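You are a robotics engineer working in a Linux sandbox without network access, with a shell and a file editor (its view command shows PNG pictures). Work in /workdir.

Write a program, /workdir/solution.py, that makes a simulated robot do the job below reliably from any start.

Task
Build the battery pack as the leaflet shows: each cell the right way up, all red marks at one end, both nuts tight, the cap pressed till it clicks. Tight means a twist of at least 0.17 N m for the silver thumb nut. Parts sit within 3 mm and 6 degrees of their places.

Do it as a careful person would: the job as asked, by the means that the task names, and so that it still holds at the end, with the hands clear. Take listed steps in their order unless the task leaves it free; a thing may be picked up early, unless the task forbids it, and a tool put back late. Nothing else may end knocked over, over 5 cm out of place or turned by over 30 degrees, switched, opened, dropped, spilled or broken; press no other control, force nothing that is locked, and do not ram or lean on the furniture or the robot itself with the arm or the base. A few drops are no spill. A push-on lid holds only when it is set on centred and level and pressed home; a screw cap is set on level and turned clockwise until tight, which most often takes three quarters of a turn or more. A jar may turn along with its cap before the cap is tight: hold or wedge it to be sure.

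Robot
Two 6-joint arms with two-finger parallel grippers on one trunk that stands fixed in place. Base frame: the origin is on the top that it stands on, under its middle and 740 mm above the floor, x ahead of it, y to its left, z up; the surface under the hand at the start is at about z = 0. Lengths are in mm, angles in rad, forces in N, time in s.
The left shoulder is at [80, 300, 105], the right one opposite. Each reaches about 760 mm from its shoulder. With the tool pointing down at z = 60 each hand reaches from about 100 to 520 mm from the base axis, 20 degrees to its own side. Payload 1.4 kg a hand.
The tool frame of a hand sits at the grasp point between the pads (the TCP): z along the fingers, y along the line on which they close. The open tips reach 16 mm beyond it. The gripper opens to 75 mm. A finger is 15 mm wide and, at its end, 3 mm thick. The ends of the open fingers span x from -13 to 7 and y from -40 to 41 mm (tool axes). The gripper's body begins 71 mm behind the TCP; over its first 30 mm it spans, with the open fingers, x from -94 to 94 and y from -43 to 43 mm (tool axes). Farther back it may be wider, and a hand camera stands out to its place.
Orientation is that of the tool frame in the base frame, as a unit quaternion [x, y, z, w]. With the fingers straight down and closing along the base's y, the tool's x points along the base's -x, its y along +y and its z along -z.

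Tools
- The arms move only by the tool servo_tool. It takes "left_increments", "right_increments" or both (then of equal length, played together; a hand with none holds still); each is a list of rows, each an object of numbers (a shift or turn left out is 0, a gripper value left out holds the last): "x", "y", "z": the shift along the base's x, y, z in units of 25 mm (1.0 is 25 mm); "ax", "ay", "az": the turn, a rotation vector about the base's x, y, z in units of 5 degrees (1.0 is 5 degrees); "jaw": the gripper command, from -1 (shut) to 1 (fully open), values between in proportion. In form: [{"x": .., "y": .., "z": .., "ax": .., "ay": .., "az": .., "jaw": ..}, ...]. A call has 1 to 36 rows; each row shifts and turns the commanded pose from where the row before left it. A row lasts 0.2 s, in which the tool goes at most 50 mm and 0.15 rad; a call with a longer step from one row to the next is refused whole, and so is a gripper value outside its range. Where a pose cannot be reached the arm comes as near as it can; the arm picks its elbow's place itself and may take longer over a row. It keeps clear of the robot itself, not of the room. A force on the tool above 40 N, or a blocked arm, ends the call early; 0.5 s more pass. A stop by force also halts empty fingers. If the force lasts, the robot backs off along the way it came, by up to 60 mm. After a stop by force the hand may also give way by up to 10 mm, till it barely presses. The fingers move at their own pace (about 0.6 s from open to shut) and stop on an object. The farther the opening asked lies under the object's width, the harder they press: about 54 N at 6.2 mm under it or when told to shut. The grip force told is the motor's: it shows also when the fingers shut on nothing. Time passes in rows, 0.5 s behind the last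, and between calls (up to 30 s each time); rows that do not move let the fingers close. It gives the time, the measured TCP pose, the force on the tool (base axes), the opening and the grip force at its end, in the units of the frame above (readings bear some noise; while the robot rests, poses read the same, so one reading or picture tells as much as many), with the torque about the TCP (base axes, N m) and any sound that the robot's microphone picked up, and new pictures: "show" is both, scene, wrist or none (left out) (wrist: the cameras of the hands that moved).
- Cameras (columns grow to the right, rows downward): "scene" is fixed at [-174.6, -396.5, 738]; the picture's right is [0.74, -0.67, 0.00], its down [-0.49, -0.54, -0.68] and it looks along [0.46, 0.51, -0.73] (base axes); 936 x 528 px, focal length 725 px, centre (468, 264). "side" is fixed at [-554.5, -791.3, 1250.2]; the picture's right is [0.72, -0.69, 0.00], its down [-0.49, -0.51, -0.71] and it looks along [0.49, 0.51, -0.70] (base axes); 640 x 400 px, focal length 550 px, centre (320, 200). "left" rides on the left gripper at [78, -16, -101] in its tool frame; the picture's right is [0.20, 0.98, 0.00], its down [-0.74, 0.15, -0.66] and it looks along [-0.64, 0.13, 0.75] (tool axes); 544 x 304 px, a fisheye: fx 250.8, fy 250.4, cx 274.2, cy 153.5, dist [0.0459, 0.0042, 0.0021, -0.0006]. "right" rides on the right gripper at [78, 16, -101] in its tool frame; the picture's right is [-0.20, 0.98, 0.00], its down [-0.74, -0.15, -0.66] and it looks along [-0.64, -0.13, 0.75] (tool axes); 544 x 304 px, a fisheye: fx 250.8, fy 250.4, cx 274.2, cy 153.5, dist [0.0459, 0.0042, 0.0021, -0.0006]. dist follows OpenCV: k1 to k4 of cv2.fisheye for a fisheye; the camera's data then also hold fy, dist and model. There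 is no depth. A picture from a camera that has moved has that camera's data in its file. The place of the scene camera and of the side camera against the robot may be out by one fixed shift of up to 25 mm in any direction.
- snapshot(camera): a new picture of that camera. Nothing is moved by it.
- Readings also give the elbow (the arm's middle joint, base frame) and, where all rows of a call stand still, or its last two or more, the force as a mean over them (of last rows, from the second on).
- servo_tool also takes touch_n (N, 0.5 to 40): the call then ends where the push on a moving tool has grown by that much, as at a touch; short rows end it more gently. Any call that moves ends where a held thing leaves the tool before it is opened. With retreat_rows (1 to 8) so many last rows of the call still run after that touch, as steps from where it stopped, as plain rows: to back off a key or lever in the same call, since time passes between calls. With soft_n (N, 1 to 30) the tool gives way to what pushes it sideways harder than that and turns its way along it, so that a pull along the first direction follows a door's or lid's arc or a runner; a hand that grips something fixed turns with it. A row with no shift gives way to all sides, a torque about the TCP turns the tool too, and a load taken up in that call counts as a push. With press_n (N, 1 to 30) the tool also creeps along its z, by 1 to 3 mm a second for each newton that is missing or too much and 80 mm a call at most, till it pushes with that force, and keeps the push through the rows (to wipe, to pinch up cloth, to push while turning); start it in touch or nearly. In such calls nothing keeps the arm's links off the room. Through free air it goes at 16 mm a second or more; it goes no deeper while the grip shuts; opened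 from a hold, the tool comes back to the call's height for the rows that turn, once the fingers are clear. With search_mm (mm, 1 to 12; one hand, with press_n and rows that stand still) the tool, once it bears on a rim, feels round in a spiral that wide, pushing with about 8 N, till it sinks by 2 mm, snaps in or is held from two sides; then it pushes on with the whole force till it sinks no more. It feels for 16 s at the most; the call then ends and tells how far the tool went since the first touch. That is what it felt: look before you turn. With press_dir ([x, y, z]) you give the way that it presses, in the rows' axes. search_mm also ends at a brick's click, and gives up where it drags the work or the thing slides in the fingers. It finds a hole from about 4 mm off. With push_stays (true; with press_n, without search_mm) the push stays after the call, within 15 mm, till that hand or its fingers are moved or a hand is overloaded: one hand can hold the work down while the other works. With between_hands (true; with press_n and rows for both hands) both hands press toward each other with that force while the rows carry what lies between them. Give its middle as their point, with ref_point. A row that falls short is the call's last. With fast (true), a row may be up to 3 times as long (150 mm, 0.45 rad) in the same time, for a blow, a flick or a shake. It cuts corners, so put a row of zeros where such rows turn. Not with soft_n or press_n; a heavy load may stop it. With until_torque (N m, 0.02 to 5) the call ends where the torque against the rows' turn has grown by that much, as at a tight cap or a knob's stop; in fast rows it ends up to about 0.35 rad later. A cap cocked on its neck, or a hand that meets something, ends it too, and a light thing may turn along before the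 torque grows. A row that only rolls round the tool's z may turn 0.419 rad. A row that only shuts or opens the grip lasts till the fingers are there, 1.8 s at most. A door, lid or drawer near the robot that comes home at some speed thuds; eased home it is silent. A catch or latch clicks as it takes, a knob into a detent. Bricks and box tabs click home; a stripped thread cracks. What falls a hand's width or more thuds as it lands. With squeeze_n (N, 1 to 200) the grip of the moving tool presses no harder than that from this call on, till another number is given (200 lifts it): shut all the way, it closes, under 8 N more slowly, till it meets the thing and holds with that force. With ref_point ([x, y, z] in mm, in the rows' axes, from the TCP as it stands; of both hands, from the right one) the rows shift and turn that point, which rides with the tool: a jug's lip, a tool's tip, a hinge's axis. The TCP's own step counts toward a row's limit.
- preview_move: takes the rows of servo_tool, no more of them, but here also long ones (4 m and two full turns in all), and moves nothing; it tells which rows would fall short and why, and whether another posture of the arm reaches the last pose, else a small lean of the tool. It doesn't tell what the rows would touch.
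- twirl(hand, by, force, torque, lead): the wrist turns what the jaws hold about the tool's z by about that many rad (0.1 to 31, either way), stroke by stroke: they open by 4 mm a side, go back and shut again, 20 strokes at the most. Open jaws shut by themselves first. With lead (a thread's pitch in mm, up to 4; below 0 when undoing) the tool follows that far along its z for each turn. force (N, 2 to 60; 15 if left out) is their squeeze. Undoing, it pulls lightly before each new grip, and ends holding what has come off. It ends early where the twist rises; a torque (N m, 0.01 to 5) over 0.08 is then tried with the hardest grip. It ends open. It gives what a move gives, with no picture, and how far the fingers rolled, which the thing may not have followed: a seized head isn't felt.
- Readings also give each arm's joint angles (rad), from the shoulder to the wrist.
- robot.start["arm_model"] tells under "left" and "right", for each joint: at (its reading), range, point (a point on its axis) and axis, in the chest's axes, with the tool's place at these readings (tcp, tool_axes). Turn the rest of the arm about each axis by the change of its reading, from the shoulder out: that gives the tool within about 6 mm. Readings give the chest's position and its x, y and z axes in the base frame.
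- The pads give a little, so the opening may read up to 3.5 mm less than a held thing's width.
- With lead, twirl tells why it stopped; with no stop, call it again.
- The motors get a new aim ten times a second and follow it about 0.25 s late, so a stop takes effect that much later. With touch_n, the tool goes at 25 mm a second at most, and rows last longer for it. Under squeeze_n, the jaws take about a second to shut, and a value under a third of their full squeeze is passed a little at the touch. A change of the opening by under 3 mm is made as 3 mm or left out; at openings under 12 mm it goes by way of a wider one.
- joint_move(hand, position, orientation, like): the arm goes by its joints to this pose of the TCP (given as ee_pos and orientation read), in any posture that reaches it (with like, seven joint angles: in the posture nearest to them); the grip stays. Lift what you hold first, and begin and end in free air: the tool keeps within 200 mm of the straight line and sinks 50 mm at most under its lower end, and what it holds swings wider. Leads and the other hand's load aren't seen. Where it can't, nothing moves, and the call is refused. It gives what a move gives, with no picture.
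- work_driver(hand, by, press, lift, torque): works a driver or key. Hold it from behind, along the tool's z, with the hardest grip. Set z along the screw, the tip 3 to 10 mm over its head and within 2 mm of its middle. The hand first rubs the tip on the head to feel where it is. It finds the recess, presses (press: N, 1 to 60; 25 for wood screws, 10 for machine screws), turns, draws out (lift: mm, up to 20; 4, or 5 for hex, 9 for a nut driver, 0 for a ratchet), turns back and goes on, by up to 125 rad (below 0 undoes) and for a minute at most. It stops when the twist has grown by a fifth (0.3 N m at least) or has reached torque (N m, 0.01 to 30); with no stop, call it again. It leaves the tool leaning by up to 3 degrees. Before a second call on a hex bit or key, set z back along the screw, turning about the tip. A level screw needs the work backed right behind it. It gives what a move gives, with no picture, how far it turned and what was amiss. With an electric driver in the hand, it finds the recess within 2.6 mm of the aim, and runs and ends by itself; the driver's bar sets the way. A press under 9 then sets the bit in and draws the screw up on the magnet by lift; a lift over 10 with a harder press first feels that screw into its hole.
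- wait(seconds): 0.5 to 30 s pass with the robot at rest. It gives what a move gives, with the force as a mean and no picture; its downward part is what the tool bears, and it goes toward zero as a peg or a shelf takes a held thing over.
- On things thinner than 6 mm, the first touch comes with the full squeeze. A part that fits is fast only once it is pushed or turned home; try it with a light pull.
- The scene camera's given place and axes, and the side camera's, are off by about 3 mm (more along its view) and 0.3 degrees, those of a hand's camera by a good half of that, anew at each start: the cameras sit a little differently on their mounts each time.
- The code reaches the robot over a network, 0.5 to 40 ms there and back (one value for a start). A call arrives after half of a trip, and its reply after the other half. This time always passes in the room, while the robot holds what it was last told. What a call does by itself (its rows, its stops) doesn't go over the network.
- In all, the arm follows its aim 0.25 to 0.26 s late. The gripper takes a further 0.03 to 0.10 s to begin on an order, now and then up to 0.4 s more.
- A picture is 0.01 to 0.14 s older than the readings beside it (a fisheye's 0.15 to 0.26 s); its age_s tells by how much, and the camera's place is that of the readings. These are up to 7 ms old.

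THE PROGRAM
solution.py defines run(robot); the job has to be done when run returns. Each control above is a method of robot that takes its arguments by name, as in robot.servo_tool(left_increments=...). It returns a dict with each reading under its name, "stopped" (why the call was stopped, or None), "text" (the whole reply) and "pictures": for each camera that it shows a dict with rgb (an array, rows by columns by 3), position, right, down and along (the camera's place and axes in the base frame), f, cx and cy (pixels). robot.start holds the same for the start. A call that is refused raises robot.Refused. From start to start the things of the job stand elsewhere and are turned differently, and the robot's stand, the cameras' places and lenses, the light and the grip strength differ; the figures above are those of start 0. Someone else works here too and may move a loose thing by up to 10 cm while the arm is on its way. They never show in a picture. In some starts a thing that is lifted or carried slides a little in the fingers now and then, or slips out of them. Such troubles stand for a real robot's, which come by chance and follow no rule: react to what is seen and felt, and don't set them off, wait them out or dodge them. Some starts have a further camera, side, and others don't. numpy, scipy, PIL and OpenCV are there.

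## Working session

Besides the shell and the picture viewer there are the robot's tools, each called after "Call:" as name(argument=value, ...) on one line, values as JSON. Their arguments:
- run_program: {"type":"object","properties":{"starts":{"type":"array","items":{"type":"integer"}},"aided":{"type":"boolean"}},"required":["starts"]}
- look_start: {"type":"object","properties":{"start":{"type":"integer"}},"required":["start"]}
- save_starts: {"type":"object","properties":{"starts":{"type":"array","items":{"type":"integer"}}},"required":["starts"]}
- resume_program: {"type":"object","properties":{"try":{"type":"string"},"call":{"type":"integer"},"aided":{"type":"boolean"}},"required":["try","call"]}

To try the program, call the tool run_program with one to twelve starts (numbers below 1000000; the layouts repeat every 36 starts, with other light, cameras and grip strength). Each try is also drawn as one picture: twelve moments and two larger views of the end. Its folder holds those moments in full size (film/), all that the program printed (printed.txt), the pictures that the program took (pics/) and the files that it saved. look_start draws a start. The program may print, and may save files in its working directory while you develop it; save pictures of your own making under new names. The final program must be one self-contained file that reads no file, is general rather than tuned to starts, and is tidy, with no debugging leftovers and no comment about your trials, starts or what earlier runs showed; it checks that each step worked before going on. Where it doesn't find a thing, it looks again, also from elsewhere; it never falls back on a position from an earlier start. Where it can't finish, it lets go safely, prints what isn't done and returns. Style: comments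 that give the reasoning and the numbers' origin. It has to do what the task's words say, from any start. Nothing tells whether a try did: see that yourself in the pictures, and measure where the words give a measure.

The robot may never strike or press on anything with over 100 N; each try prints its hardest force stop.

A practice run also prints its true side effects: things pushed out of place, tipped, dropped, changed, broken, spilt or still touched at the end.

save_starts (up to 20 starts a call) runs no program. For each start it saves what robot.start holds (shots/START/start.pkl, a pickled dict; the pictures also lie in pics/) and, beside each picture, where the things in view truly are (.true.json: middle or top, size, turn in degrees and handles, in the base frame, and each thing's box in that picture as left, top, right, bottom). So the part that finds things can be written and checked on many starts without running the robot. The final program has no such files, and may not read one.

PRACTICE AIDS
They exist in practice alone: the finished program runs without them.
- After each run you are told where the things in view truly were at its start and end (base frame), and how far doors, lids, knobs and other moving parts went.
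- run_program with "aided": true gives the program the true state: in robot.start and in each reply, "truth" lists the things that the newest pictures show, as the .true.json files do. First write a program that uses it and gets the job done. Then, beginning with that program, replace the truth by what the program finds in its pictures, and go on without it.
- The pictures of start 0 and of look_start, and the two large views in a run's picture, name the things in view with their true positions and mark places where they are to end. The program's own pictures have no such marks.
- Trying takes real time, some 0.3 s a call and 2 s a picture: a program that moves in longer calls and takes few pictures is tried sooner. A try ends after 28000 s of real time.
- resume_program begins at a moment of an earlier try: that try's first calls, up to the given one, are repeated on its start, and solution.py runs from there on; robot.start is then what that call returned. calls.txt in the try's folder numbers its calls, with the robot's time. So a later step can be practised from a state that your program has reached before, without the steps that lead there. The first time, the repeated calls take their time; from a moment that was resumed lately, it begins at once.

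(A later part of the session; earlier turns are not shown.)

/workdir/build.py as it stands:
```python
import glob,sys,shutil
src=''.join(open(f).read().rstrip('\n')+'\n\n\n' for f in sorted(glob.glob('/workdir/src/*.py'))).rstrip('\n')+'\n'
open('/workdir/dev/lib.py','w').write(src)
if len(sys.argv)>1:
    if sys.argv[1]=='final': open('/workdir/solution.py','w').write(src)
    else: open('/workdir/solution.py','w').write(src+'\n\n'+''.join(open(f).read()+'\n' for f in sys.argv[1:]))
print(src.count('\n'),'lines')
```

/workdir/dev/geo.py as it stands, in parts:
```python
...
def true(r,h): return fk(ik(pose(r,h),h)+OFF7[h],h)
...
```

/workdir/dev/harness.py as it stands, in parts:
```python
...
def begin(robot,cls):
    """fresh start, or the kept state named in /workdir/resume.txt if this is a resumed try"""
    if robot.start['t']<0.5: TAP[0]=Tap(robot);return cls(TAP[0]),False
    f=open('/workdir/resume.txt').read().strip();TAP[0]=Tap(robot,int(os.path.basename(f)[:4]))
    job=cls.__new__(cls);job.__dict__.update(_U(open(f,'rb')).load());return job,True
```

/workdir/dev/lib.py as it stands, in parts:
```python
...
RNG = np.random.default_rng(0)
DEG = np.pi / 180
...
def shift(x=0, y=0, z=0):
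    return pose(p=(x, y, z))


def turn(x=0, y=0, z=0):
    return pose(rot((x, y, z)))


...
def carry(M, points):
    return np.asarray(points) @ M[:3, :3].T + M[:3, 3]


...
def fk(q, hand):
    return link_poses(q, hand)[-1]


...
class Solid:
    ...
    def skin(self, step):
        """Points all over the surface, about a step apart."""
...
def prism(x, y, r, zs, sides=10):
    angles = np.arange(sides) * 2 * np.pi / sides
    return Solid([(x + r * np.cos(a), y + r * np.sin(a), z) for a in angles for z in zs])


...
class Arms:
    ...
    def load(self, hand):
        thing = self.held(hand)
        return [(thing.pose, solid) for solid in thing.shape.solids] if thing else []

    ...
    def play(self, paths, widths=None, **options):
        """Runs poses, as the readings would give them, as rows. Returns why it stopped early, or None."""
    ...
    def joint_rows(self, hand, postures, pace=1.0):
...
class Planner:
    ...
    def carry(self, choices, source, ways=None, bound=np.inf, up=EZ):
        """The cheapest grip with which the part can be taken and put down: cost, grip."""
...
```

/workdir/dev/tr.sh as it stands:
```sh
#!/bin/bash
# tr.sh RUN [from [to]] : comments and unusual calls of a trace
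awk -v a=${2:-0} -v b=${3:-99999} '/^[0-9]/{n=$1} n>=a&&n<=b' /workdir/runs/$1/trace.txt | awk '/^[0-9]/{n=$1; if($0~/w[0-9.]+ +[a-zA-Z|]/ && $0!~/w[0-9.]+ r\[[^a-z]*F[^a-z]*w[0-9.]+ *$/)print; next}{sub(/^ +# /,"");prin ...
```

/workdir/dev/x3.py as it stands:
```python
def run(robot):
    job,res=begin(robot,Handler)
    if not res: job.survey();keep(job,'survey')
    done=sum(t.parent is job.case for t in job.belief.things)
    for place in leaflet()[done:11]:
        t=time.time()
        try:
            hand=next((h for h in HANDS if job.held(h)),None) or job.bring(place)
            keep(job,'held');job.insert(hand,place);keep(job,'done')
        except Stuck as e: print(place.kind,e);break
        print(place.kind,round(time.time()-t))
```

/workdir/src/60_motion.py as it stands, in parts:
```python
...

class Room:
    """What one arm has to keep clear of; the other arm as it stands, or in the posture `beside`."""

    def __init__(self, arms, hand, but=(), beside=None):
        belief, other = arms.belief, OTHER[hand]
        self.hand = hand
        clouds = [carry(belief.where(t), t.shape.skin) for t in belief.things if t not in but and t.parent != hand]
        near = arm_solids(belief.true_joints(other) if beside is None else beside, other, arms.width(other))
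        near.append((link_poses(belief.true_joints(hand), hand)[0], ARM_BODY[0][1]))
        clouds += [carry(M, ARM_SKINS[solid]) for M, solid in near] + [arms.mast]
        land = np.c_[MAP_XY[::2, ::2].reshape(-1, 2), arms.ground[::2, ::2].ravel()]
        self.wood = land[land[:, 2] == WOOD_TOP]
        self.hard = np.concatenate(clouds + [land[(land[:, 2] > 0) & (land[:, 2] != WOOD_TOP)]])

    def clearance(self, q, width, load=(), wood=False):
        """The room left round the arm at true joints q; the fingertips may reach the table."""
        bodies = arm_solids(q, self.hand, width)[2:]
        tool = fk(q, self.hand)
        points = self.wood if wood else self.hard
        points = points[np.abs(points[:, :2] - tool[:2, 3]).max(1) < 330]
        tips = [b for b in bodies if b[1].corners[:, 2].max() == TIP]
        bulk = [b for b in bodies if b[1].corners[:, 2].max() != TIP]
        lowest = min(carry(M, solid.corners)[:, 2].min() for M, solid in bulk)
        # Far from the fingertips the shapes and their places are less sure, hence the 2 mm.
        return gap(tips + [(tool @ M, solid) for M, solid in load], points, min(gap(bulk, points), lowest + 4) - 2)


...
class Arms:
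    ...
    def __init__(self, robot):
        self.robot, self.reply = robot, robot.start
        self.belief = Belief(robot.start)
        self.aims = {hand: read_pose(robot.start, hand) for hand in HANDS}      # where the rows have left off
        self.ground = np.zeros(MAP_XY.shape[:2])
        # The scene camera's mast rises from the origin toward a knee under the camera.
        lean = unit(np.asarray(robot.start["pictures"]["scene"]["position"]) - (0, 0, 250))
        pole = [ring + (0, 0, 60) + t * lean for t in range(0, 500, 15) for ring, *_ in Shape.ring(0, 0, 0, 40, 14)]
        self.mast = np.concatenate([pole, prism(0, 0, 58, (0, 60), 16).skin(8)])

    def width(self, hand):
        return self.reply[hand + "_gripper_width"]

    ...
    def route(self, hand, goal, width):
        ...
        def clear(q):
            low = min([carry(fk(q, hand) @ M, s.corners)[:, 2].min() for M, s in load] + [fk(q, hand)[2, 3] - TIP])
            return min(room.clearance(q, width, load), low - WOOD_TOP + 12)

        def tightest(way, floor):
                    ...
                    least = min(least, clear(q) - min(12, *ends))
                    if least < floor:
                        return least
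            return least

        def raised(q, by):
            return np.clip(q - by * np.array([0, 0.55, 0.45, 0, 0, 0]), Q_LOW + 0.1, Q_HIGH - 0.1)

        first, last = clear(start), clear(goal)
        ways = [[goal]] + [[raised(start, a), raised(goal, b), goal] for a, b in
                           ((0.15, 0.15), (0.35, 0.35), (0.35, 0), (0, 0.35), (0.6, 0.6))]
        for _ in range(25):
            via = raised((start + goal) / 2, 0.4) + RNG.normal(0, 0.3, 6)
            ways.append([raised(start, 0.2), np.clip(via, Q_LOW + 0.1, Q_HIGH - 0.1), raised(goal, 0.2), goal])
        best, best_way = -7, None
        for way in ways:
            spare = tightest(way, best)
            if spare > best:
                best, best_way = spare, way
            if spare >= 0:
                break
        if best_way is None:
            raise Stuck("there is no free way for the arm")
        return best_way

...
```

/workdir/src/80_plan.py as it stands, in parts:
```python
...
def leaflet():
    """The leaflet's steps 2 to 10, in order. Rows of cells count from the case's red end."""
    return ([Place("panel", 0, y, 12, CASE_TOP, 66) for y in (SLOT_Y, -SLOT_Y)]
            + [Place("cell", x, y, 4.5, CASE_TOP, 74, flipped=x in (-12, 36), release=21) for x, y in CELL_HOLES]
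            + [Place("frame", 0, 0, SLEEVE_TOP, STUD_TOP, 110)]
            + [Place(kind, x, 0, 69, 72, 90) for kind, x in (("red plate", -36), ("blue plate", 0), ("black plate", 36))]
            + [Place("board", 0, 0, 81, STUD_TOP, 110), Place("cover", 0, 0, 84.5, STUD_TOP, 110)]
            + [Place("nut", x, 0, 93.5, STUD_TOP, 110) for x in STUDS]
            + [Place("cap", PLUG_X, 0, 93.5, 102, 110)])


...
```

View /workdir/v/a.png

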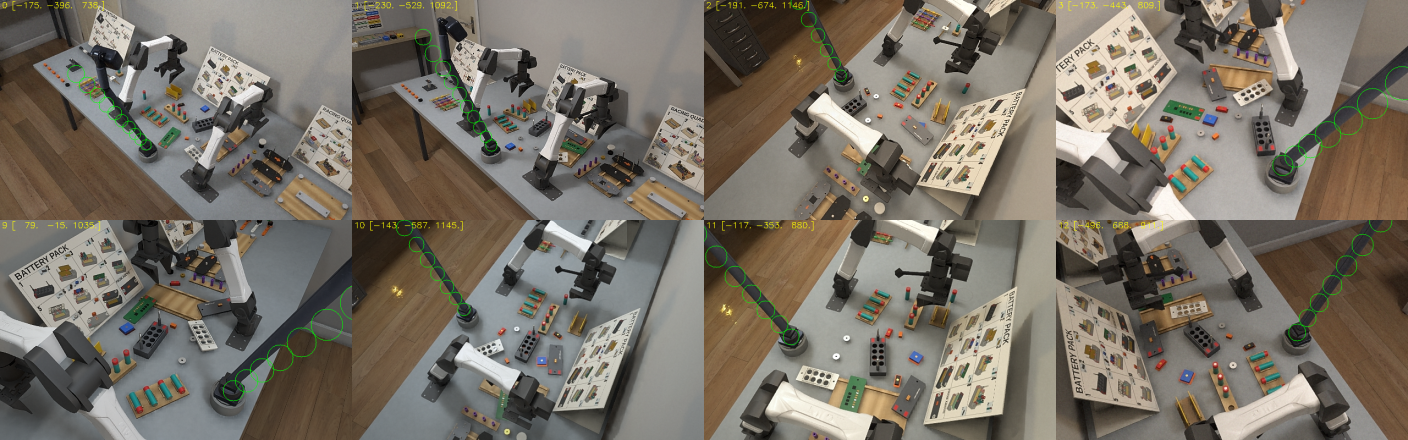

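```bash
cd /workdir; python3 - <<'E'
p='src/60_motion.py';s=open(p).read()
a=s.index("        # The scene camera's mast");b=s.index("    def width(self")
s=s[:a]+"\n"+s[b:]
s=s.replace("+ [arms.mast]","+ [MAST]")
s=s.replace("""

class Room:""","""
# The robot's mast stands on a foot at the origin and leans back by 23 degrees.
MAST = np.concatenate([prism(0, 0, 58, (0, 60), 16).skin(8),
                       carry(shift(z=60) @ turn(y=-23 * DEG), prism(0, 0, 30, (0, 500)).skin(14))])


class Room:""")
a=s.index("        first, last = clear(start)");b=s.index("        if best_way is None")
s=s[:a]+"""        first, last = clear(start), clear(goal)
        ways = [[goal]] + [[raised(start, a), raised(goal, b), goal] for a, b in
                           ((0.15, 0.15), (0.35, 0.35), (0.35, 0), (0, 0.35), (0.6, 0.6))]
        best, best_way = -np.inf, None
        for i in range(120):
            if i < len(ways):
                way = ways[i]
            else:       # none of the plain ways will do, so the best one is bent at random
                vias = best_way[:-1] or np.linspace(start, goal, 4)[1:3]
                way = [raised(q + RNG.normal(0, RNG.choice((0.04, 0.15, 0.35)), 6), 0) for q in vias] + [goal]
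            spare = tightest(way, best)
            if spare > best:
                best, best_way = spare, way
            if best >= (0 if i < 40 else -4):
                break
"""+s[b:].replace("if best_way is None","if best < -7")
open(p,'w').write(s)
E
echo /workdir/runs/018_start1/keep/0406_done.pkl > resume.txt; python3 build.py dev/harness.py dev/x3.py
```

```text
1749 lines
```

Call:
resume_program(try="018_start1", call=406)

```text
start 1: the program ran to its end; ended at 650 s after 23 calls; force stops 0; side effects: none; picture: runs/019_start1/film.png
truly, at the start (base frame, mm): cell case middle [349.0, 21.0, 51.0], turned -170.0 degrees; teal cell middle [226.0, 343.0, 33.0], turned -61.0 degrees; teal cell middle [335.0, 249.0, 39.0], turned -79.0 degrees; teal cell middle [244.0, 260.0, 15.0], turned -97.0 degrees; teal cell middle [239.0, 216.0, 15.0], turned -97.0 degrees; teal cell middle [344.0, 205.0, 39.0], turned -79.0 degrees; teal cell middle [353.0, 161.0, 39.0], turned -79.0 degrees; teal cell middle [232.0, 169.0, 15.0], turned -97.0 degrees; teal cell middle [227.0, 126.0, 15.0], turned -97.0 degrees; yellow side panel middle [434.0, 235.0, 31.0], turned -102.0 degrees; yellow side panel middle [473.0, 227.0, 31.0], turned -102.0 degrees; white cell frame middle [221.0, -210.0, 16.0], turned -47.0 degrees; red contact plate middle [346.0, -87.0, 6.0], turned 131.0 degrees; blue bridge plate middle [124.0, 6.0, 6.0], turned -178.0 degrees; black contact plate middle [480.0, -4.0, 6.0], turned 71.0 degrees; green balance board middle [350.0, -221.0, 18.0], turned -77.0 degrees
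truly, at the end (base frame, mm): cell case middle [349.0, 21.0, 51.0], turned -170.0 degrees; teal cell middle [335.0, 30.0, 37.0], turned -141.0 degrees; teal cell middle [382.0, 39.0, 37.0], turned -98.0 degrees; teal cell middle [316.0, 3.0, 37.0], turned 45.0 degrees; teal cell middle [311.0, 27.0, 37.0], turned 96.0 degrees; teal cell middle [387.0, 15.0, 37.0], turned 52.0 degrees; teal cell middle [340.0, 7.0, 37.0], turned -143.0 degrees; teal cell middle [363.0, 11.0, 37.0], turned -72.0 degrees; teal cell middle [358.0, 35.0, 37.0], turned 2.0 degrees; yellow side panel middle [352.0, -4.0, 37.0], turned -170.0 degrees; yellow side panel middle [344.0, 46.0, 37.0], turned -170.0 degrees; white cell frame middle [349.0, 21.0, 68.0], turned 10.0 degrees; red contact plate middle [346.0, -87.0, 6.0], turned 131.0 degrees; blue bridge plate middle [124.0, 6.0, 6.0], turned -178.0 degrees; black contact plate middle [480.0, -4.0, 6.0], turned 71.0 degrees; green balance board middle [350.0, -221.0, 18.0], turned -77.0 degrees
frame 32
```

```bash
cd /workdir; dev/tr.sh 019_start1; ./py dev/sf.py 019_start1 k=1.5 w=300 h=230 c=3 kind=case,frame n=12
```

```text
 plan frame right 0.49 0 pitch 16 [ 6. -0. 16.]
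409 fit0 r frame q0.91 n130 ok d[0.0,0.5,-0.7] [-0.2,0.0,-0.0] sd[1.0,1.3,1.0]
411 fit1 r frame q0.86 n140 ok d[0.3,0.9,-0.4] [-0.1,0.0,0.0] sd[0.5,0.9,0.6]
414 grip miss [0.2 0.5 0.1]
415 width 57.1 of 58
417 fit2 r frame q0.78 n140 ok d[0.0,-0.2,-0.2] [-0.1,0.1,-0.7] sd[1.3,0.4,1.3]
419 fit3 r case q0.00 n0 BAD d[0.0,0.0,0.0] [0.0,0.0,0.0] sd[1.3,1.3,1.2]
419 fit4 r frame q0.59 n140 ok d[0.0,-0.1,-0.1] [-0.1,-0.1,0.0] sd[0.3,0.2,0.4]
419 above [ 0.8  0.3 -0.1] [ 0.1 -0.1 -0. ]
421 fit5 r case q0.00 n0 BAD d[0.0,0.0,0.0] [0.0,0.0,0.0] sd[1.3,1.3,1.2]
421 fit6 r frame q0.64 n140 ok d[0.0,-0.0,-0.0] [0.0,-0.1,-0.0] sd[0.2,0.2,0.3]
421 hover [0.4 0.  1. ] [ 0.2 -0.2 -0. ]
422 settled [ 0.1 -0.1  0.4] [ 0.2 -0.2 -0.1]
423 fit7 r case q0.00 n0 BAD d[0.0,0.0,0.0] [0.0,0.0,0.0] sd[1.3,1.3,1.2]
423 fit8 r frame q0.60 n140 ok d[0.0,-0.0,-0.0] [-0.0,-0.1,0.0] sd[0.2,0.2,0.3]
423 hover [ 0.1 -0.1  0.4] [ 0.1 -0.2 -0.1]
424 down [ 0.6 -0.  -2. ] [ 0.3 -0.4 -0. ]
425 down [0.4 0.4 1.2] [ 0.5 -0.5 -0.1]
426 fit9 r case q0.78 n37 ok d[1.1,1.2,-1.6] [0.2,-0.2,-0.0] sd[1.2,1.2,1.2]
426 fit10 r frame q0.69 n96 ok d[-0.0,0.0,0.1] [-0.0,0.0,0.0] sd[0.2,0.1,0.3]
429 fit11 r case q0.75 n32 ok d[0.7,-0.3,-0.9] [0.1,-0.2,0.0] sd[1.1,1.0,0.9]
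429 fit12 r frame q0.87 n92 ok d[-0.7,-0.6,2.9] [-0.3,0.1,-0.0] sd[0.7,0.6,3.0]
429 seated [-0.4 -0.4  3. ] [-0.2  0.1 -0.1]
3 no traces
5 no traces
7 no traces
```

View /workdir/v/a.png

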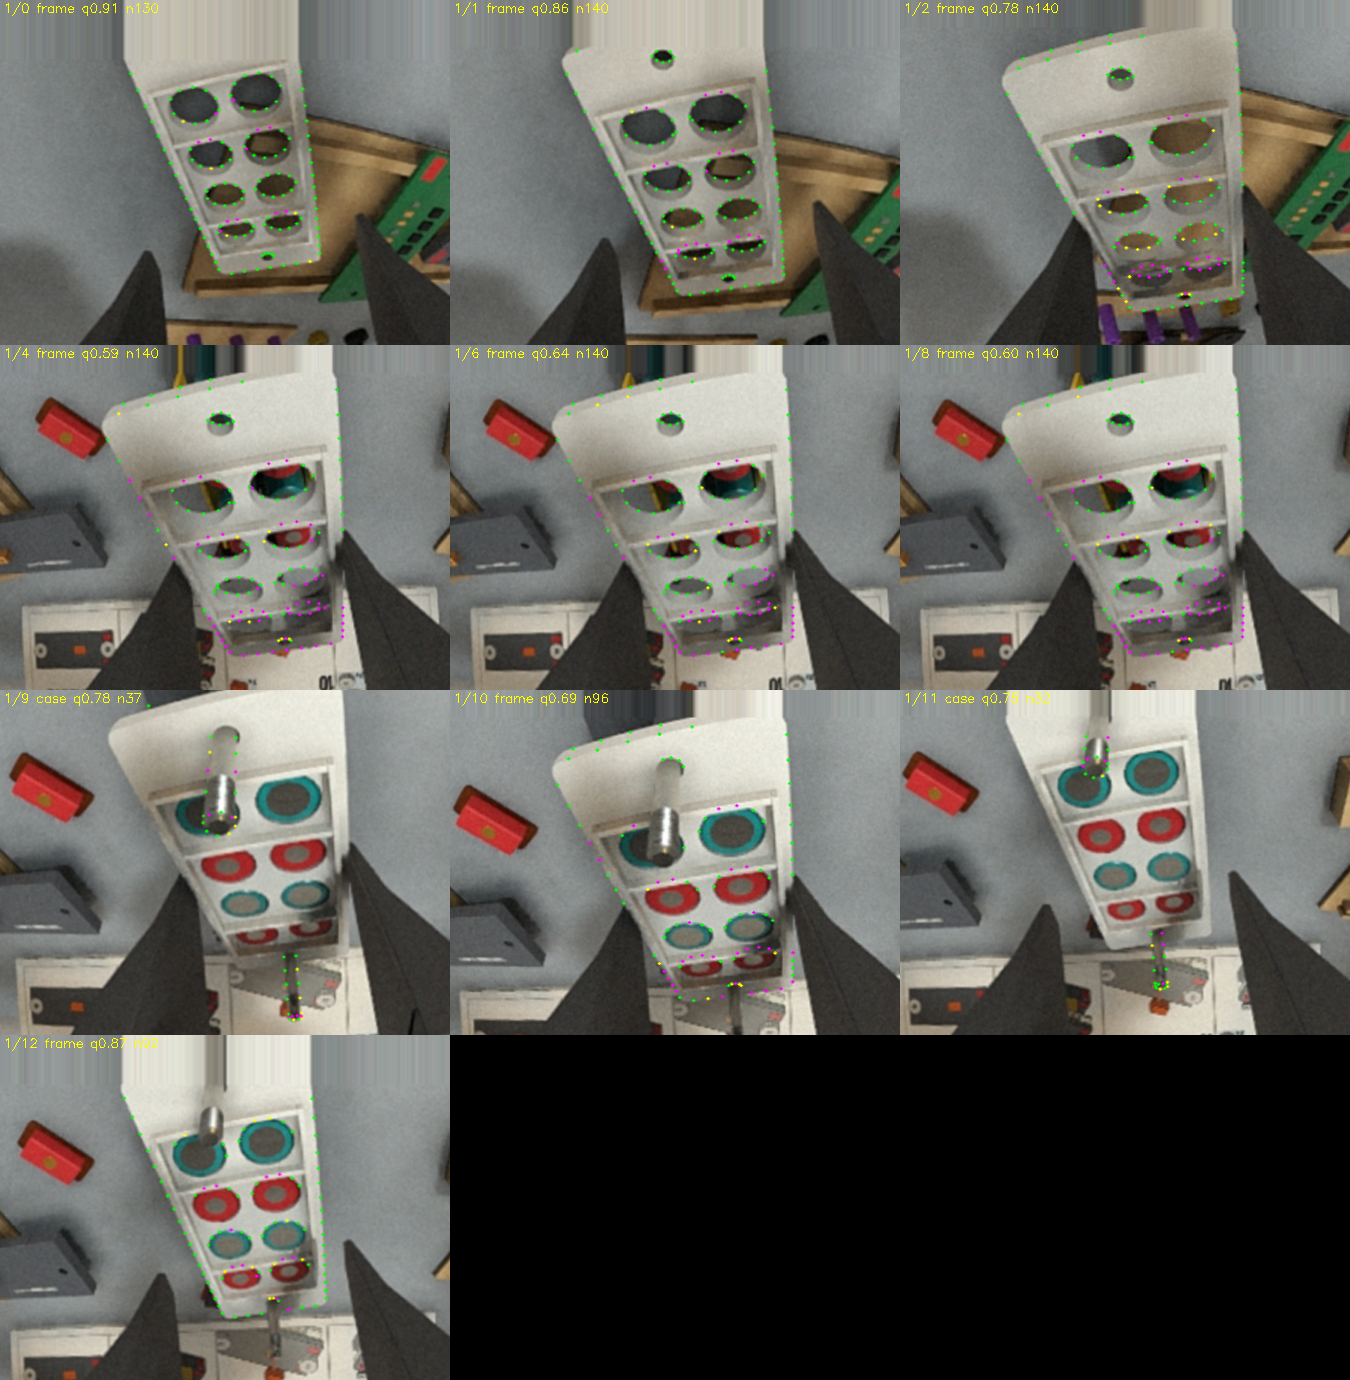

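```bash
cd /workdir; sed -i 's/\[done:11\]/[done:16]/' dev/x3.py; sed -i 's/Place("frame", 0, 0, SLEEVE_TOP,/Place("frame", 0, 0, 63,/' src/80_plan.py; echo /workdir/runs/019_start1/keep/0429_done.pkl > resume.txt; python3 build.py dev/harness.py dev/x3.py; ls runs/019_start1/keep
```

```text
1749 lines
0417_held.pkl
0423_hover.pkl
0429_done.pkl
```

Call:
resume_program(try="019_start1", call=429)

```text
start 1: the program ran to its end; ended at 896 s after 228 calls; force stops 0; side effects: none; picture: runs/020_start1/film.png
truly, at the start (base frame, mm): cell case middle [349.0, 21.0, 51.0], turned -170.0 degrees; teal cell middle [226.0, 343.0, 33.0], turned -61.0 degrees; teal cell middle [335.0, 249.0, 39.0], turned -79.0 degrees; teal cell middle [244.0, 260.0, 15.0], turned -97.0 degrees; teal cell middle [239.0, 216.0, 15.0], turned -97.0 degrees; teal cell middle [344.0, 205.0, 39.0], turned -79.0 degrees; teal cell middle [353.0, 161.0, 39.0], turned -79.0 degrees; teal cell middle [232.0, 169.0, 15.0], turned -97.0 degrees; teal cell middle [227.0, 126.0, 15.0], turned -97.0 degrees; yellow side panel middle [434.0, 235.0, 31.0], turned -102.0 degrees; yellow side panel middle [473.0, 227.0, 31.0], turned -102.0 degrees; white cell frame middle [221.0, -210.0, 16.0], turned -47.0 degrees; red contact plate middle [346.0, -87.0, 6.0], turned 131.0 degrees; blue bridge plate middle [124.0, 6.0, 6.0], turned -178.0 degrees; black contact plate middle [480.0, -4.0, 6.0], turned 71.0 degrees; green balance board middle [350.0, -221.0, 18.0], turned -77.0 degrees
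truly, at the end (base frame, mm): cell case middle [349.0, 21.0, 51.0], turned -170.0 degrees; teal cell middle [382.0, 39.0, 37.0], turned -98.0 degrees; teal cell middle [316.0, 3.0, 37.0], turned 45.0 degrees; teal cell middle [311.0, 27.0, 37.0], turned 96.0 degrees; teal cell middle [387.0, 15.0, 37.0], turned 52.0 degrees; teal cell middle [363.0, 11.0, 37.0], turned -72.0 degrees; yellow side panel middle [352.0, -4.0, 37.0], turned -170.0 degrees; white cell frame middle [349.0, 21.0, 68.0], turned 10.0 degrees; red contact plate middle [385.0, 28.0, 77.0], turned 11.0 degrees; blue bridge plate middle [349.0, 21.0, 75.0], turned 10.0 degrees; black contact plate middle [315.0, 16.0, 77.0], turned 10.0 degrees; green balance board middle [349.0, 21.0, 87.0], turned -170.0 degrees; grey pack cover middle [349.0, 21.0, 96.0], turned -170.0 degrees; silver thumb nut middle [206.0, 22.0, 6.0], turned -121.0 degrees; silver thumb nut middle [210.0, -96.0, 6.0], turned -79.0 degrees; orange socket cap middle [146.0, -51.0, 7.0], turned -97.0 degrees
red plate 43
blue plate 63
black plate 48
board 48
cover 38
```

```bash
cd /workdir; dev/tr.sh 020_start1 | grep -v "fit[0-9]* . case" | cut -c1-120
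```

```text
 plan red plate right 1.89 0 pitch 24 [-8.  0. 21.]
431 fit0 r red plate q0.85 n62 ok d[-1.5,2.6,6.5] [-0.2,-0.1,-0.4] sd[3.2,3.3,4.1]
433 fit1 r red plate q0.81 n62 ok d[-0.6,-0.1,-0.4] [-0.2,-0.2,-0.1] sd[1.1,0.9,1.0]
436 grip miss [-0.1 -0.2  0.1]
437 width 32.9 of 33.4
439 fit2 r red plate q0.82 n44 ok d[0.2,0.1,1.2] [-0.0,-0.0,0.3] sd[1.3,0.4,1.3]
441 fit4 r red plate q0.83 n45 ok d[-0.2,0.1,0.2] [0.1,0.2,0.1] sd[0.9,0.3,0.6]
441 above [0.  1.9 1.8] [ 0.1 -0.4  0.3]
448 fit6 r red plate q0.74 n43 ok d[-0.1,0.0,0.1] [0.0,0.2,0.0] sd[0.8,0.3,0.5]
448 hover [ 0.6 -0.  -1. ] [ 0.1 -0.5  0.1]
455 settled [-0.1  0.1  0.9] [-0.1 -0.1  0. ]
456 fit8 r red plate q0.70 n45 ok d[-0.1,0.0,0.1] [0.1,0.1,0.1] sd[0.8,0.2,0.5]
456 hover [ 0.1 -0.   0.9] [-0.2 -0.2  0.1]
457 down [-0.7 -0.6  4. ] [-0.4  0.1  0.1]
458 down [-0.6 -1.1  2.9] [-0.6  0.4  0.2]
459 fit10 r red plate q0.77 n45 ok d[-0.1,0.0,0.1] [0.0,0.1,0.1] sd[0.7,0.2,0.5]
462 fit12 r red plate q0.64 n62 ok d[0.2,1.1,2.4] [-0.0,-0.3,-0.1] sd[0.9,0.7,3.0]
462 seated [0.1 0.7 2.3] [-0.1 -0.3 -0. ]
462 plan blue plate left 1.53 0 pitch 16 [ 6. -0. 21.]
465 fit13 l blue plate q0.95 n86 ok d[0.8,-0.8,6.0] [-1.5,2.3,0.2] sd[3.2,3.3,4.1]
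467 fit14 l blue plate q0.82 n86 ok d[0.8,-0.2,-0.4] [-0.1,0.3,0.2] sd[0.9,1.0,0.9]
473 grip miss [0.1 1.1 0.5]
474 width 32.9 of 33.4
476 fit15 l blue plate q0.95 n56 ok d[-0.3,0.1,0.2] [0.1,0.7,0.5] sd[1.3,0.4,1.3]
479 fit17 l blue plate q0.91 n56 ok d[-0.1,0.1,-0.0] [0.4,-0.2,-0.3] sd[0.6,0.3,0.5]
479 above [-0.7 -0.6 -2.1] [ 0.5  0.  -0.4]
484 fit19 l blue plate q0.73 n56 ok d[-0.1,0.0,0.0] [0.1,-0.1,-0.1] sd[0.5,0.3,0.4]
484 hover [-0.8 -1.7 -2.3] [-0.3 -0.2  0.1]
497 settled [0.2 0.1 0.2] [ 0.1  0.1 -0. ]
498 fit21 l blue plate q0.83 n57 ok d[0.0,0.1,0.1] [0.1,-0.1,-0.1] sd[0.4,0.2,0.4]
498 hover [ 0.5  0.1 -0.5] [ 0.1 -0.1 -0.3]
506 settled [-0.1 -0.2 -0.1] [ 0.1 -0.1 -0.1]
507 fit23 l blue plate q0.87 n56 ok d[0.0,0.1,0.1] [0.1,-0.1,-0.1] sd[0.4,0.2,0.4]
507 hover [ 0.4 -0.1 -0.4] [ 0.2 -0.2 -0.2]
512 settled [-0.3  0.1 -0.3] [ 0.1 -0.1 -0.1]
513 down [0.1 0.  0.8] [ 0.  -0.2 -0.1]
514 down [ 0.1  0.  -0.2] [ 0.  -0.2 -0.1]
515 fit25 l blue plate q0.72 n54 ok d[-0.0,0.0,0.1] [0.0,-0.1,-0.0] sd[0.4,0.2,0.3]
518 fit27 l blue plate q0.84 n85 ok d[-0.2,-0.3,0.7] [0.2,-1.4,-0.3] sd[0.7,0.6,3.0]
518 seated [-0.1 -0.2  0.7] [ 0.2 -1.3 -0.3]
518 plan black plate right 2.77 0 pitch 24 [-8.  0. 21.]
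521 fit28 r black plate q0.86 n62 ok d[-0.5,-0.8,7.9] [-2.5,-2.7,-0.5] sd[3.3,3.3,4.3]
523 fit29 r black plate q0.77 n61 ok d[-0.3,-0.1,0.8] [0.0,0.1,0.1] sd[1.4,1.1,1.6]
527 grip miss [-0.3  0.2  0.1]
528 width 32.9 of 33.4
530 fit30 r black plate q0.74 n47 ok d[-0.7,0.1,-0.5] [0.2,-0.2,-0.0] sd[1.3,0.4,1.3]
532 fit32 r black plate q0.88 n46 ok d[-0.3,0.0,0.2] [-0.0,0.7,0.1] sd[0.9,0.3,0.6]
532 above [-0.3 -0.1  3.4] [-0.2 -0.7  0.2]
535 fit34 r black plate q0.80 n40 ok d[-0.1,0.0,0.1] [-0.0,0.2,0.0] sd[0.8,0.3,0.5]
535 hover [0.3 0.6 1.2] [ 0.2 -0.7 -0.1]
541 settled [-0.2 -0.2  0.8] [-0.2  0.1  0.2]
542 fit36 r black plate q0.80 n35 ok d[-0.2,0.0,0.1] [0.0,0.2,0.0] sd[0.7,0.2,0.5]
542 hover [ 0.1 -0.4  0.6] [-0.1 -0.   0.3]
555 settled [ 1.1  0.3 -0.8] [-0.  -0.3  0.1]
556 fit38 r black plate q0.72 n36 ok d[-0.0,0.0,0.1] [0.0,0.0,-0.0] sd[0.6,0.2,0.4]
556 hover [ 1.3 -0.3 -0.7] [-0.1 -0.3  0.2]
569 settled [-1.6  0.1  1.4] [-0.2  0.1 -0.3]
570 down [-1.7 -0.7  5.1] [-0.4  0.4 -0.1]
571 down [-2.6 -1.2  3.8] [-0.8  0.9 -0.2]
572 fit40 r black plate q0.81 n36 ok d[-0.0,-0.0,0.1] [-0.0,0.0,0.0] sd[0.6,0.2,0.4]
575 fit42 r black plate q0.42 n53 BAD d[0.1,1.1,2.2] [-0.1,-0.1,-0.1] sd[0.8,0.6,3.0]
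575 seated [0. 0. 0.] [0. 0. 0.]
575 plan board right 2.04 0 pitch 16 [-8. -0. 15.]
577 fit43 r board q0.83 n146 ok d[1.9,-1.9,6.6] [1.4,0.6,-0.2] sd[3.2,3.3,4.1]
579 fit44 r board q0.74 n148 ok d[0.1,-0.3,0.1] [-0.2,-0.1,-0.1] sd[0.6,1.0,0.8]
582 grip miss [0.2 0.6 0.5]
583 width 56.9 of 58
585 fit45 r board q0.65 n138 ok d[0.0,-0.1,0.1] [0.0,-0.3,-0.1] sd[1.2,0.5,1.4]
587 fit47 r board q0.64 n138 ok d[0.0,-0.0,-0.0] [0.0,-0.1,0.0] sd[0.4,0.2,0.4]
587 above [-0.3  1.5  1.7] [-0.1 -0.2 -0. ]
592 fit49 r board q0.65 n138 ok d[-0.0,0.0,-0.0] [0.0,-0.0,0.0] sd[0.2,0.2,0.3]
592 hover [ 0.5  1.2 -0.9] [ 0.4 -0.4 -0.1]
605 settled [ 0.1 -0.4 -1.5] [ 0.  -0.1  0.3]
606 fit51 r board q0.65 n138 ok d[0.0,-0.0,-0.0] [-0.0,-0.0,0.0] sd[0.2,0.1,0.3]
606 hover [ 0.1 -0.5 -1.5] [ 0.  -0.1  0.3]
618 settled [-0.   0.2  1.1] [ 0.1  0.1 -0. ]
619 fit53 r board q0.65 n138 ok d[0.0,0.0,-0.0] [0.0,-0.0,0.0] sd[0.2,0.1,0.3]
619 hover [-0.   0.2  1.1] [0.1 0.1 0. ]
620 down [-0.3  0.2 -0.7] [ 0.2 -0.  -0. ]
621 down [-0.1  0.3  3.3] [-0.   0.3 -0. ]
622 fit55 r board q0.64 n134 ok d[0.0,-0.0,-0.0] [0.0,-0.0,0.0] sd[0.2,0.1,0.2]
625 fit57 r board q0.85 n143 ok d[-0.5,-0.2,4.8] [0.0,0.4,-0.0] sd[0.9,0.7,3.1]
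625 seated [-0.2 -0.1  4.7] [ 0.   0.3 -0. ]
625 plan cover right 1.53 0 pitch 16 [20. -0. 18.]
627 fit58 r cover q0.89 n154 ok d[-1.5,0.8,-0.2] [0.0,0.2,-0.2] sd[1.1,1.2,1.1]
629 fit59 r cover q0.87 n159 ok d[-0.7,0.3,0.0] [-0.0,0.0,-0.1] sd[0.6,0.8,0.7]
632 grip miss [-0.   0.4 -0.6]
633 width 57.0 of 58
635 fit60 r cover q0.87 n144 ok d[0.6,-0.0,0.5] [-0.3,0.5,-0.2] sd[1.3,0.6,1.5]
637 fit62 r cover q0.83 n144 ok d[0.1,-0.0,0.0] [0.1,-0.0,-0.0] sd[0.3,0.2,0.4]
637 above [-0.7  1.9  1.6] [-0.  -0.2 -0.4]
641 fit64 r cover q0.84 n144 ok d[0.0,-0.0,0.0] [-0.0,-0.0,0.0] sd[0.2,0.2,0.3]
641 hover [0.3 1.1 0.7] [ 0.4 -0.2  0.1]
650 settled [-0.2  0.   0.2] [ 0.1  0.1 -0.1]
651 fit66 r cover q0.85 n144 ok d[0.0,-0.0,-0.0] [0.0,-0.0,0.0] sd[0.2,0.1,0.3]
651 hover [-0.1  0.1  0.6] [ 0.1  0.1 -0.1]
652 down [ 0.1  0.  -0.8] [ 0.2  0.1 -0.1]
653 down [-0.6  0.8  3.1] [ 0.   0.2 -0.2]
654 fit68 r cover q0.74 n133 ok d[-0.0,-0.0,0.0] [0.0,0.0,-0.0] sd[0.2,0.1,0.3]
657 fit70 r cover q0.82 n143 ok d[-0.5,0.2,3.3] [-0.2,-0.1,-0.2] sd[0.8,0.6,3.1]
657 seated [-0.2  0.1  3.3] [-0.2 -0.2 -0.2]
```

View /workdir/runs/020_start1/film.png

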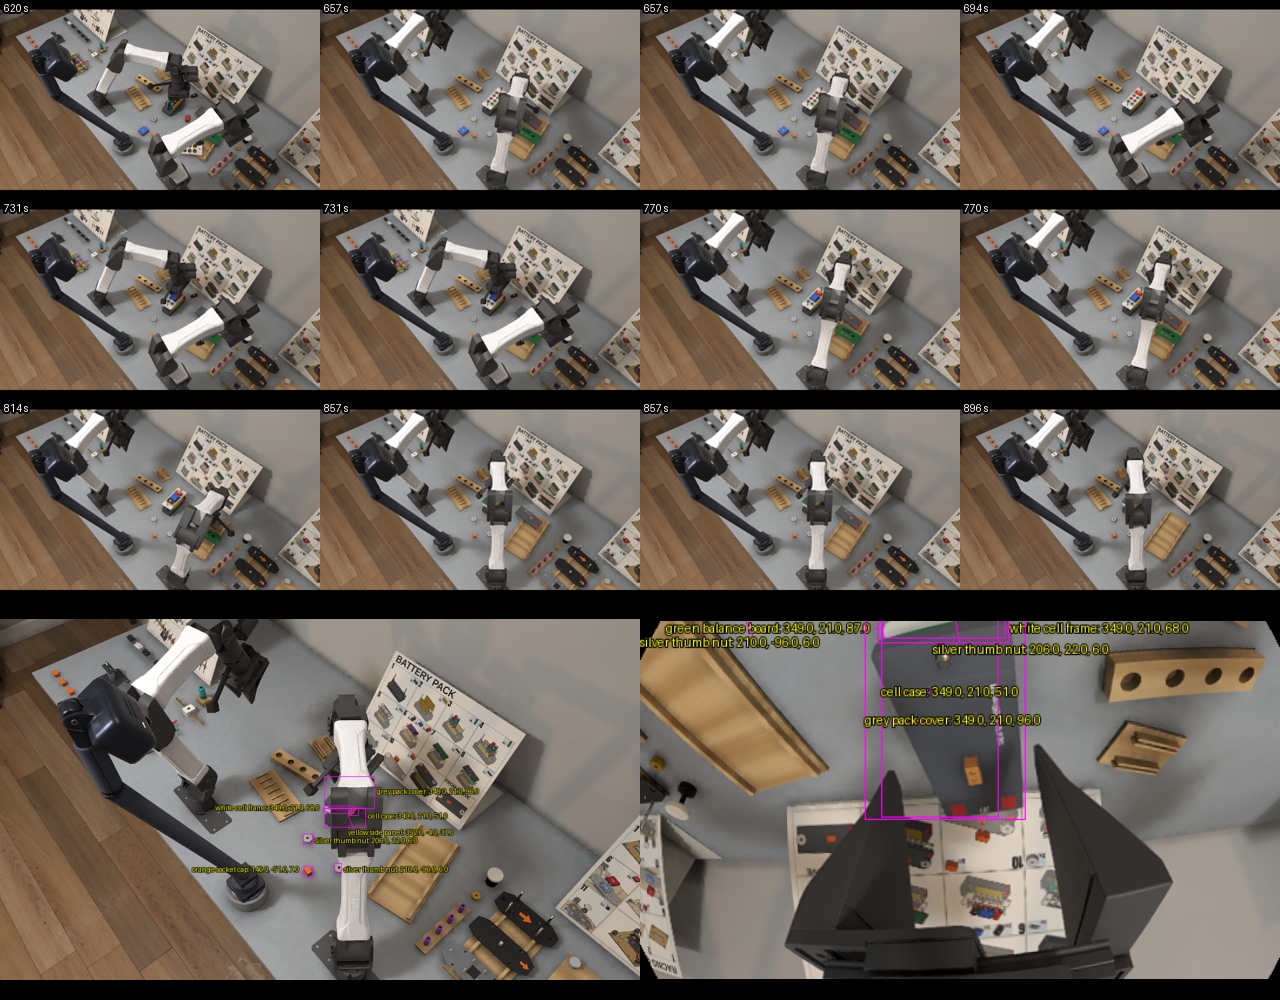

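```bash
cd /workdir; ./py dev/sf.py 020_start1 k=3 w=150 h=130 c=3 raw=1 8 10 12 27 36 42; grep -o '"name": "[a-z ]*"[^}]*' shots/1/pics/000_scene.true.json | grep -v cell\" | cut -c1-150 | head -12; python3 -c "
import json;[print(t['name'],t.get('size')) for t in json.load(open('shots/3/pics/000_side.true.json'))['things']]" | sort -u
```

```text
"name": "cell case", "centre": [349.0, 21.0, 51.0], "size": [140.0, 58.0, 102.0], "yaw": -170.0, "tilt": 0, "foot_top_z": [0.0, 103.0], "box": [474, 2
"name": "yellow side panel", "centre": [434.0, 235.0, 31.0], "size": [90.0, 2.0, 50.0], "yaw": -102.0, "tilt": 2, "foot_top_z": [6.0, 56.0], "box": [4
"name": "yellow side panel", "centre": [473.0, 227.0, 31.0], "size": [90.0, 2.0, 50.0], "yaw": -102.0, "tilt": 2, "foot_top_z": [6.0, 56.0], "box": [4
"name": "white cell frame", "centre": [221.0, -210.0, 16.0], "size": [140.0, 58.0, 10.0], "yaw": -47.0, "tilt": 14, "foot_top_z": [0.0, 32.0], "box": 
"name": "red contact plate", "centre": [346.0, -87.0, 6.0], "size": [20.0, 45.0, 12.0], "yaw": 131.0, "tilt": 0, "foot_top_z": [0.0, 12.0], "box": [54
"name": "blue bridge plate", "centre": [124.0, 6.0, 6.0], "size": [44.0, 45.0, 12.0], "yaw": -178.0, "tilt": 0, "foot_top_z": [0.0, 12.0], "box": [402
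"name": "black contact plate", "centre": [480.0, -4.0, 6.0], "size": [20.0, 45.0, 12.0], "yaw": 71.0, "tilt": 0, "foot_top_z": [0.0, 12.0], "box": [55
"name": "green balance board", "centre": [350.0, -221.0, 18.0], "size": [140.0, 58.0, 5.0], "yaw": -77.0, "tilt": 0, "foot_top_z": [15.0, 20.0], "box"
black contact plate [20.0, 45.0, 12.0]
blue bridge plate [44.0, 45.0, 12.0]
cell case [140.0, 58.0, 102.0]
green balance board [140.0, 58.0, 5.0]
red contact plate [20.0, 45.0, 12.0]
teal cell [18.0, 18.0, 65.0]
white cell frame [140.0, 58.0, 10.0]
yellow side panel [90.0, 2.0, 50.0]
```

View /workdir/v/a.png

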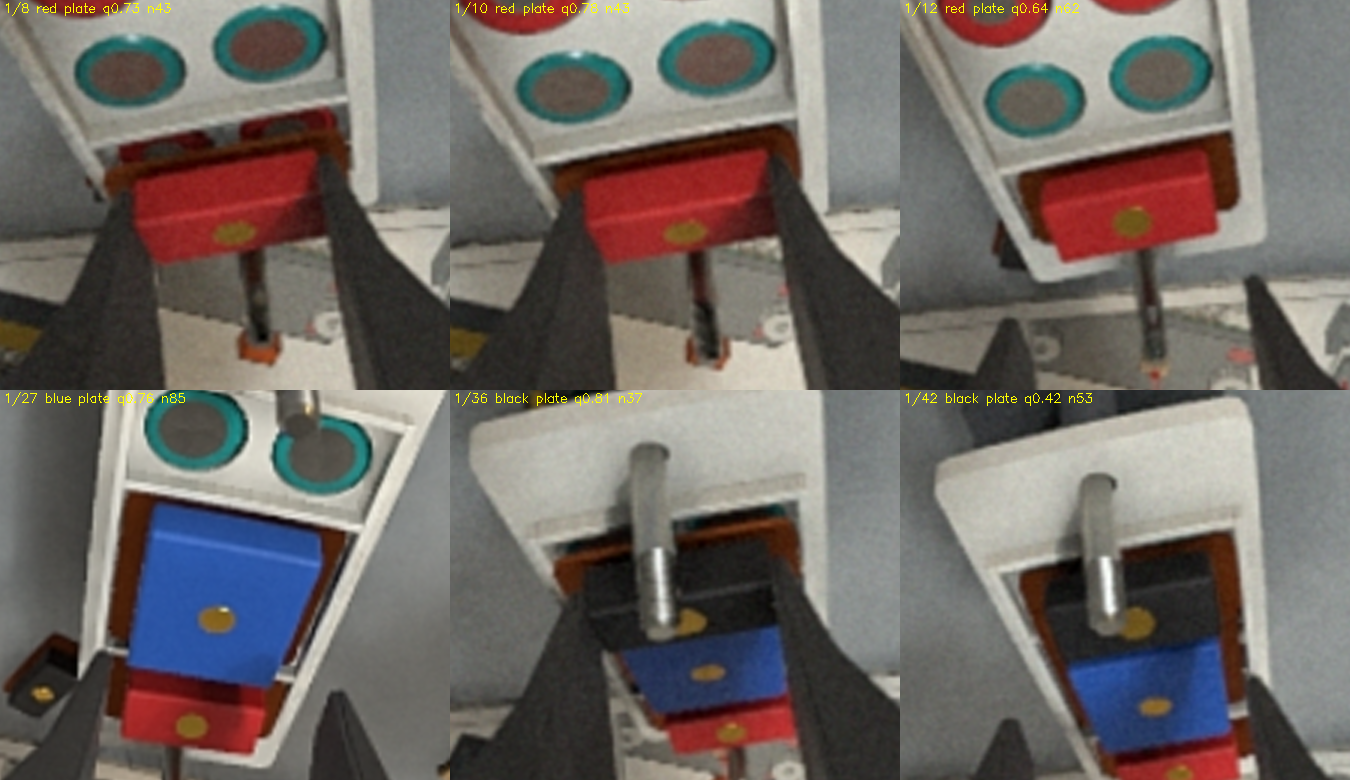

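```bash
cd /workdir; grep -E "^(54[3-9]|55[0-9]|56[0-9]) " runs/020_start1/trace.txt | cut -c1-110; sed -n 543,546p runs/020_start1/calls.txt | cut -c1-300
```

```text
543 t783.2 insert>settle n1  r[301.4, 20.1, 101.1] F[-3, -5, -2] w32.9  
544 t783.9 insert>settle n1  r[303.3, 20.0, 101.3] F[2, 5, 2] w32.9  
545 t784.6 insert>settle n1  r[302.2, 19.9, 100.8] F[-1, -2, -2] w32.9  
546 t785.4 insert>settle n1  r[302.0, 20.1, 100.9] F[0, -1, -1] w32.9  
547 t786.1 insert>settle n1  r[302.5, 20.7, 101.3] F[-1, -2, 0] w32.9  
548 t786.9 insert>settle n1  r[301.9, 21.6, 101.3] F[-2, -5, -2] w32.9  
549 t787.6 insert>settle n1  r[302.9, 20.3, 101.5] F[-2, -3, -2] w32.9  
550 t788.4 insert>settle n1  r[302.8, 20.4, 101.6] F[0, 0, -1] w32.9  
551 t789.1 insert>settle n1  r[302.4, 20.8, 101.2] F[1, 1, 2] w32.9  
552 t789.8 insert>settle n1  r[302.8, 20.7, 100.5] F[1, 1, 0] w32.9  
553 t790.5 insert>settle n1  r[302.3, 21.1, 100.4] F[0, 0, 1] w32.9  
554 t791.4 insert>settle n1  r[301.7, 20.5, 99.4] F[-1, -2, -2] w32.9  
555 t792.1 insert>settle n1  r[301.6, 20.1, 99.9] F[-1, -1, -1] w32.9  
556 t792.8 insert>see>look n1 {'show': 'wrist'} r[301.6, 20.1, 99.9] F[0, -1, 0] w32.9  
557 t793.6 insert>settle n1  r[302.8, 19.7, 100.3] F[0, 0, 0] w32.9  
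558 t794.3 insert>settle n1  r[302.7, 19.7, 100.3] F[0, 0, 0] w32.9  
559 t795.0 insert>settle n1  r[302.0, 21.2, 101.4] F[3, 4, 2] w32.9  
560 t795.8 insert>settle n1  r[303.6, 19.9, 101.2] F[0, -1, 0] w32.9  
561 t796.5 insert>settle n1  r[303.4, 20.0, 101.3] F[1, 1, 0] w32.9  
562 t797.2 insert>settle n1  r[302.3, 20.5, 100.4] F[-1, -2, -2] w32.9  
563 t798.0 insert>settle n1  r[302.7, 20.0, 100.2] F[0, -1, 1] w32.9  
564 t798.7 insert>settle n1  r[303.9, 20.2, 100.7] F[3, 6, 1] w32.9  
565 t799.4 insert>settle n1  r[303.3, 20.2, 99.7] F[1, 1, 1] w32.9  
566 t800.1 insert>settle n1  r[301.7, 19.6, 99.6] F[0, -1, 0] w32.9  
567 t800.9 insert>settle n1  r[301.8, 19.6, 100.0] F[3, 5, 1] w32.9  
568 t801.6 insert>settle n1  r[302.5, 19.8, 100.3] F[0, 0, -1] w32.9  
569 t802.3 insert>settle n1  r[304.1, 20.3, 102.2] F[2, 4, 2] w32.9  
543 783.2 s servo_tool
544 783.9 s servo_tool
545 784.6 s servo_tool
546 785.4 s servo_tool
```

```bash
cd /workdir; cat > dev/x4.py <<'E'
def run(robot):
    job,res=begin(robot,Handler);h='right'
    q0=np.array([.9,.35,.0,.95,0,0.5]);job.play({h:job.joint_rows(h,[q0])})
    for j,step,n in ((0,.03,22),(0,-.03,22),(1,.03,22),(1,-.03,22),(2,.03,22),(3,.06,22)):
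        out=[]
        for i in range(n):
            q0=q0+np.eye(6)[j]*step*DEG;job.play({h:[fk(q0,h)]});out.append((job.belief.joints[h]-q0)/DEG)
        out=np.array(out);print(j,step,' '.join(f'{x*100:.0f}' for x in out[:,j]),'| sd others',np.diff(out,axis=0).std(0))
E
python3 build.py dev/harness.py dev/x4.py
```

```text
1749 lines
```

Call:
run_program(starts=[1])

```text
start 1: the program ran to its end; ended at 99 s after 133 calls; force stops 0; side effects: none; picture: runs/021_start1/film.png
truly, at the start (base frame, mm): cell case middle [349.0, 21.0, 51.0], turned -170.0 degrees; teal cell middle [226.0, 343.0, 33.0], turned -61.0 degrees; teal cell middle [335.0, 249.0, 39.0], turned -79.0 degrees; teal cell middle [244.0, 260.0, 15.0], turned -97.0 degrees; teal cell middle [239.0, 216.0, 15.0], turned -97.0 degrees; teal cell middle [344.0, 205.0, 39.0], turned -79.0 degrees; teal cell middle [353.0, 161.0, 39.0], turned -79.0 degrees; teal cell middle [232.0, 169.0, 15.0], turned -97.0 degrees; teal cell middle [227.0, 126.0, 15.0], turned -97.0 degrees; yellow side panel middle [434.0, 235.0, 31.0], turned -102.0 degrees; yellow side panel middle [473.0, 227.0, 31.0], turned -102.0 degrees; white cell frame middle [221.0, -210.0, 16.0], turned -47.0 degrees; red contact plate middle [346.0, -87.0, 6.0], turned 131.0 degrees; blue bridge plate middle [124.0, 6.0, 6.0], turned -178.0 degrees; black contact plate middle [480.0, -4.0, 6.0], turned 71.0 degrees; green balance board middle [350.0, -221.0, 18.0], turned -77.0 degrees
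truly, at the end (base frame, mm): cell case middle [349.0, 21.0, 51.0], turned -170.0 degrees; teal cell middle [226.0, 343.0, 33.0], turned -61.0 degrees; teal cell middle [335.0, 249.0, 39.0], turned -79.0 degrees; teal cell middle [244.0, 260.0, 15.0], turned -97.0 degrees; teal cell middle [239.0, 216.0, 15.0], turned -97.0 degrees; teal cell middle [344.0, 205.0, 39.0], turned -79.0 degrees; teal cell middle [353.0, 161.0, 39.0], turned -79.0 degrees; teal cell middle [232.0, 169.0, 15.0], turned -97.0 degrees; teal cell middle [227.0, 126.0, 15.0], turned -97.0 degrees; yellow side panel middle [434.0, 235.0, 31.0], turned -102.0 degrees; yellow side panel middle [473.0, 227.0, 31.0], turned -102.0 degrees; white cell frame middle [221.0, -210.0, 16.0], turned -47.0 degrees; red contact plate middle [346.0, -87.0, 6.0], turned 131.0 degrees; blue bridge plate middle [124.0, 6.0, 6.0], turned -178.0 degrees; black contact plate middle [480.0, -4.0, 6.0], turned 71.0 degrees; green balance board middle [350.0, -221.0, 18.0], turned -77.0 degrees
0 0.03 2 -1 -4 2 -1 4 1 -2 -3 -4 -7 -4 -7 -10 -13 -16 -7 -10 7 -5 -8 -3 | sd others [0.06 0.03 0.03 0.04 0.03 0.08]
0 -0.03 0 3 -2 1 4 6 9 12 5 8 11 14 8 11 14 16 19 13 12 15 9 12 | sd others [0.04 0.   0.01 0.01 0.01 0.04]
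1 0.03 1 -2 -5 -8 -11 -14 -17 -18 -22 -25 -28 -31 -34 -27 -30 -33 -9 -12 -15 -18 -21 -24 | sd others [0.03 0.06 0.01 0.03 0.   0.1 ]
1 -0.03 -21 -18 -15 -12 -9 -4 -1 2 5 8 12 15 18 21 24 7 11 14 15 16 19 22 | sd others [0.04 0.04 0.15 0.17 0.04 0.  ]
2 0.03 10 6 3 0 -3 -6 -9 6 3 0 -3 -7 -10 -13 -16 -17 -20 -23 -26 -29 -10 -13 | sd others [0.02 0.03 0.06 0.05 0.   0.04]
3 0.06 24 19 12 6 7 0 -5 -11 -7 -13 -19 25 19 13 7 13 7 7 2 -4 -12 21 | sd others [0.07 0.03 0.08 0.13 0.03 0.05]
```

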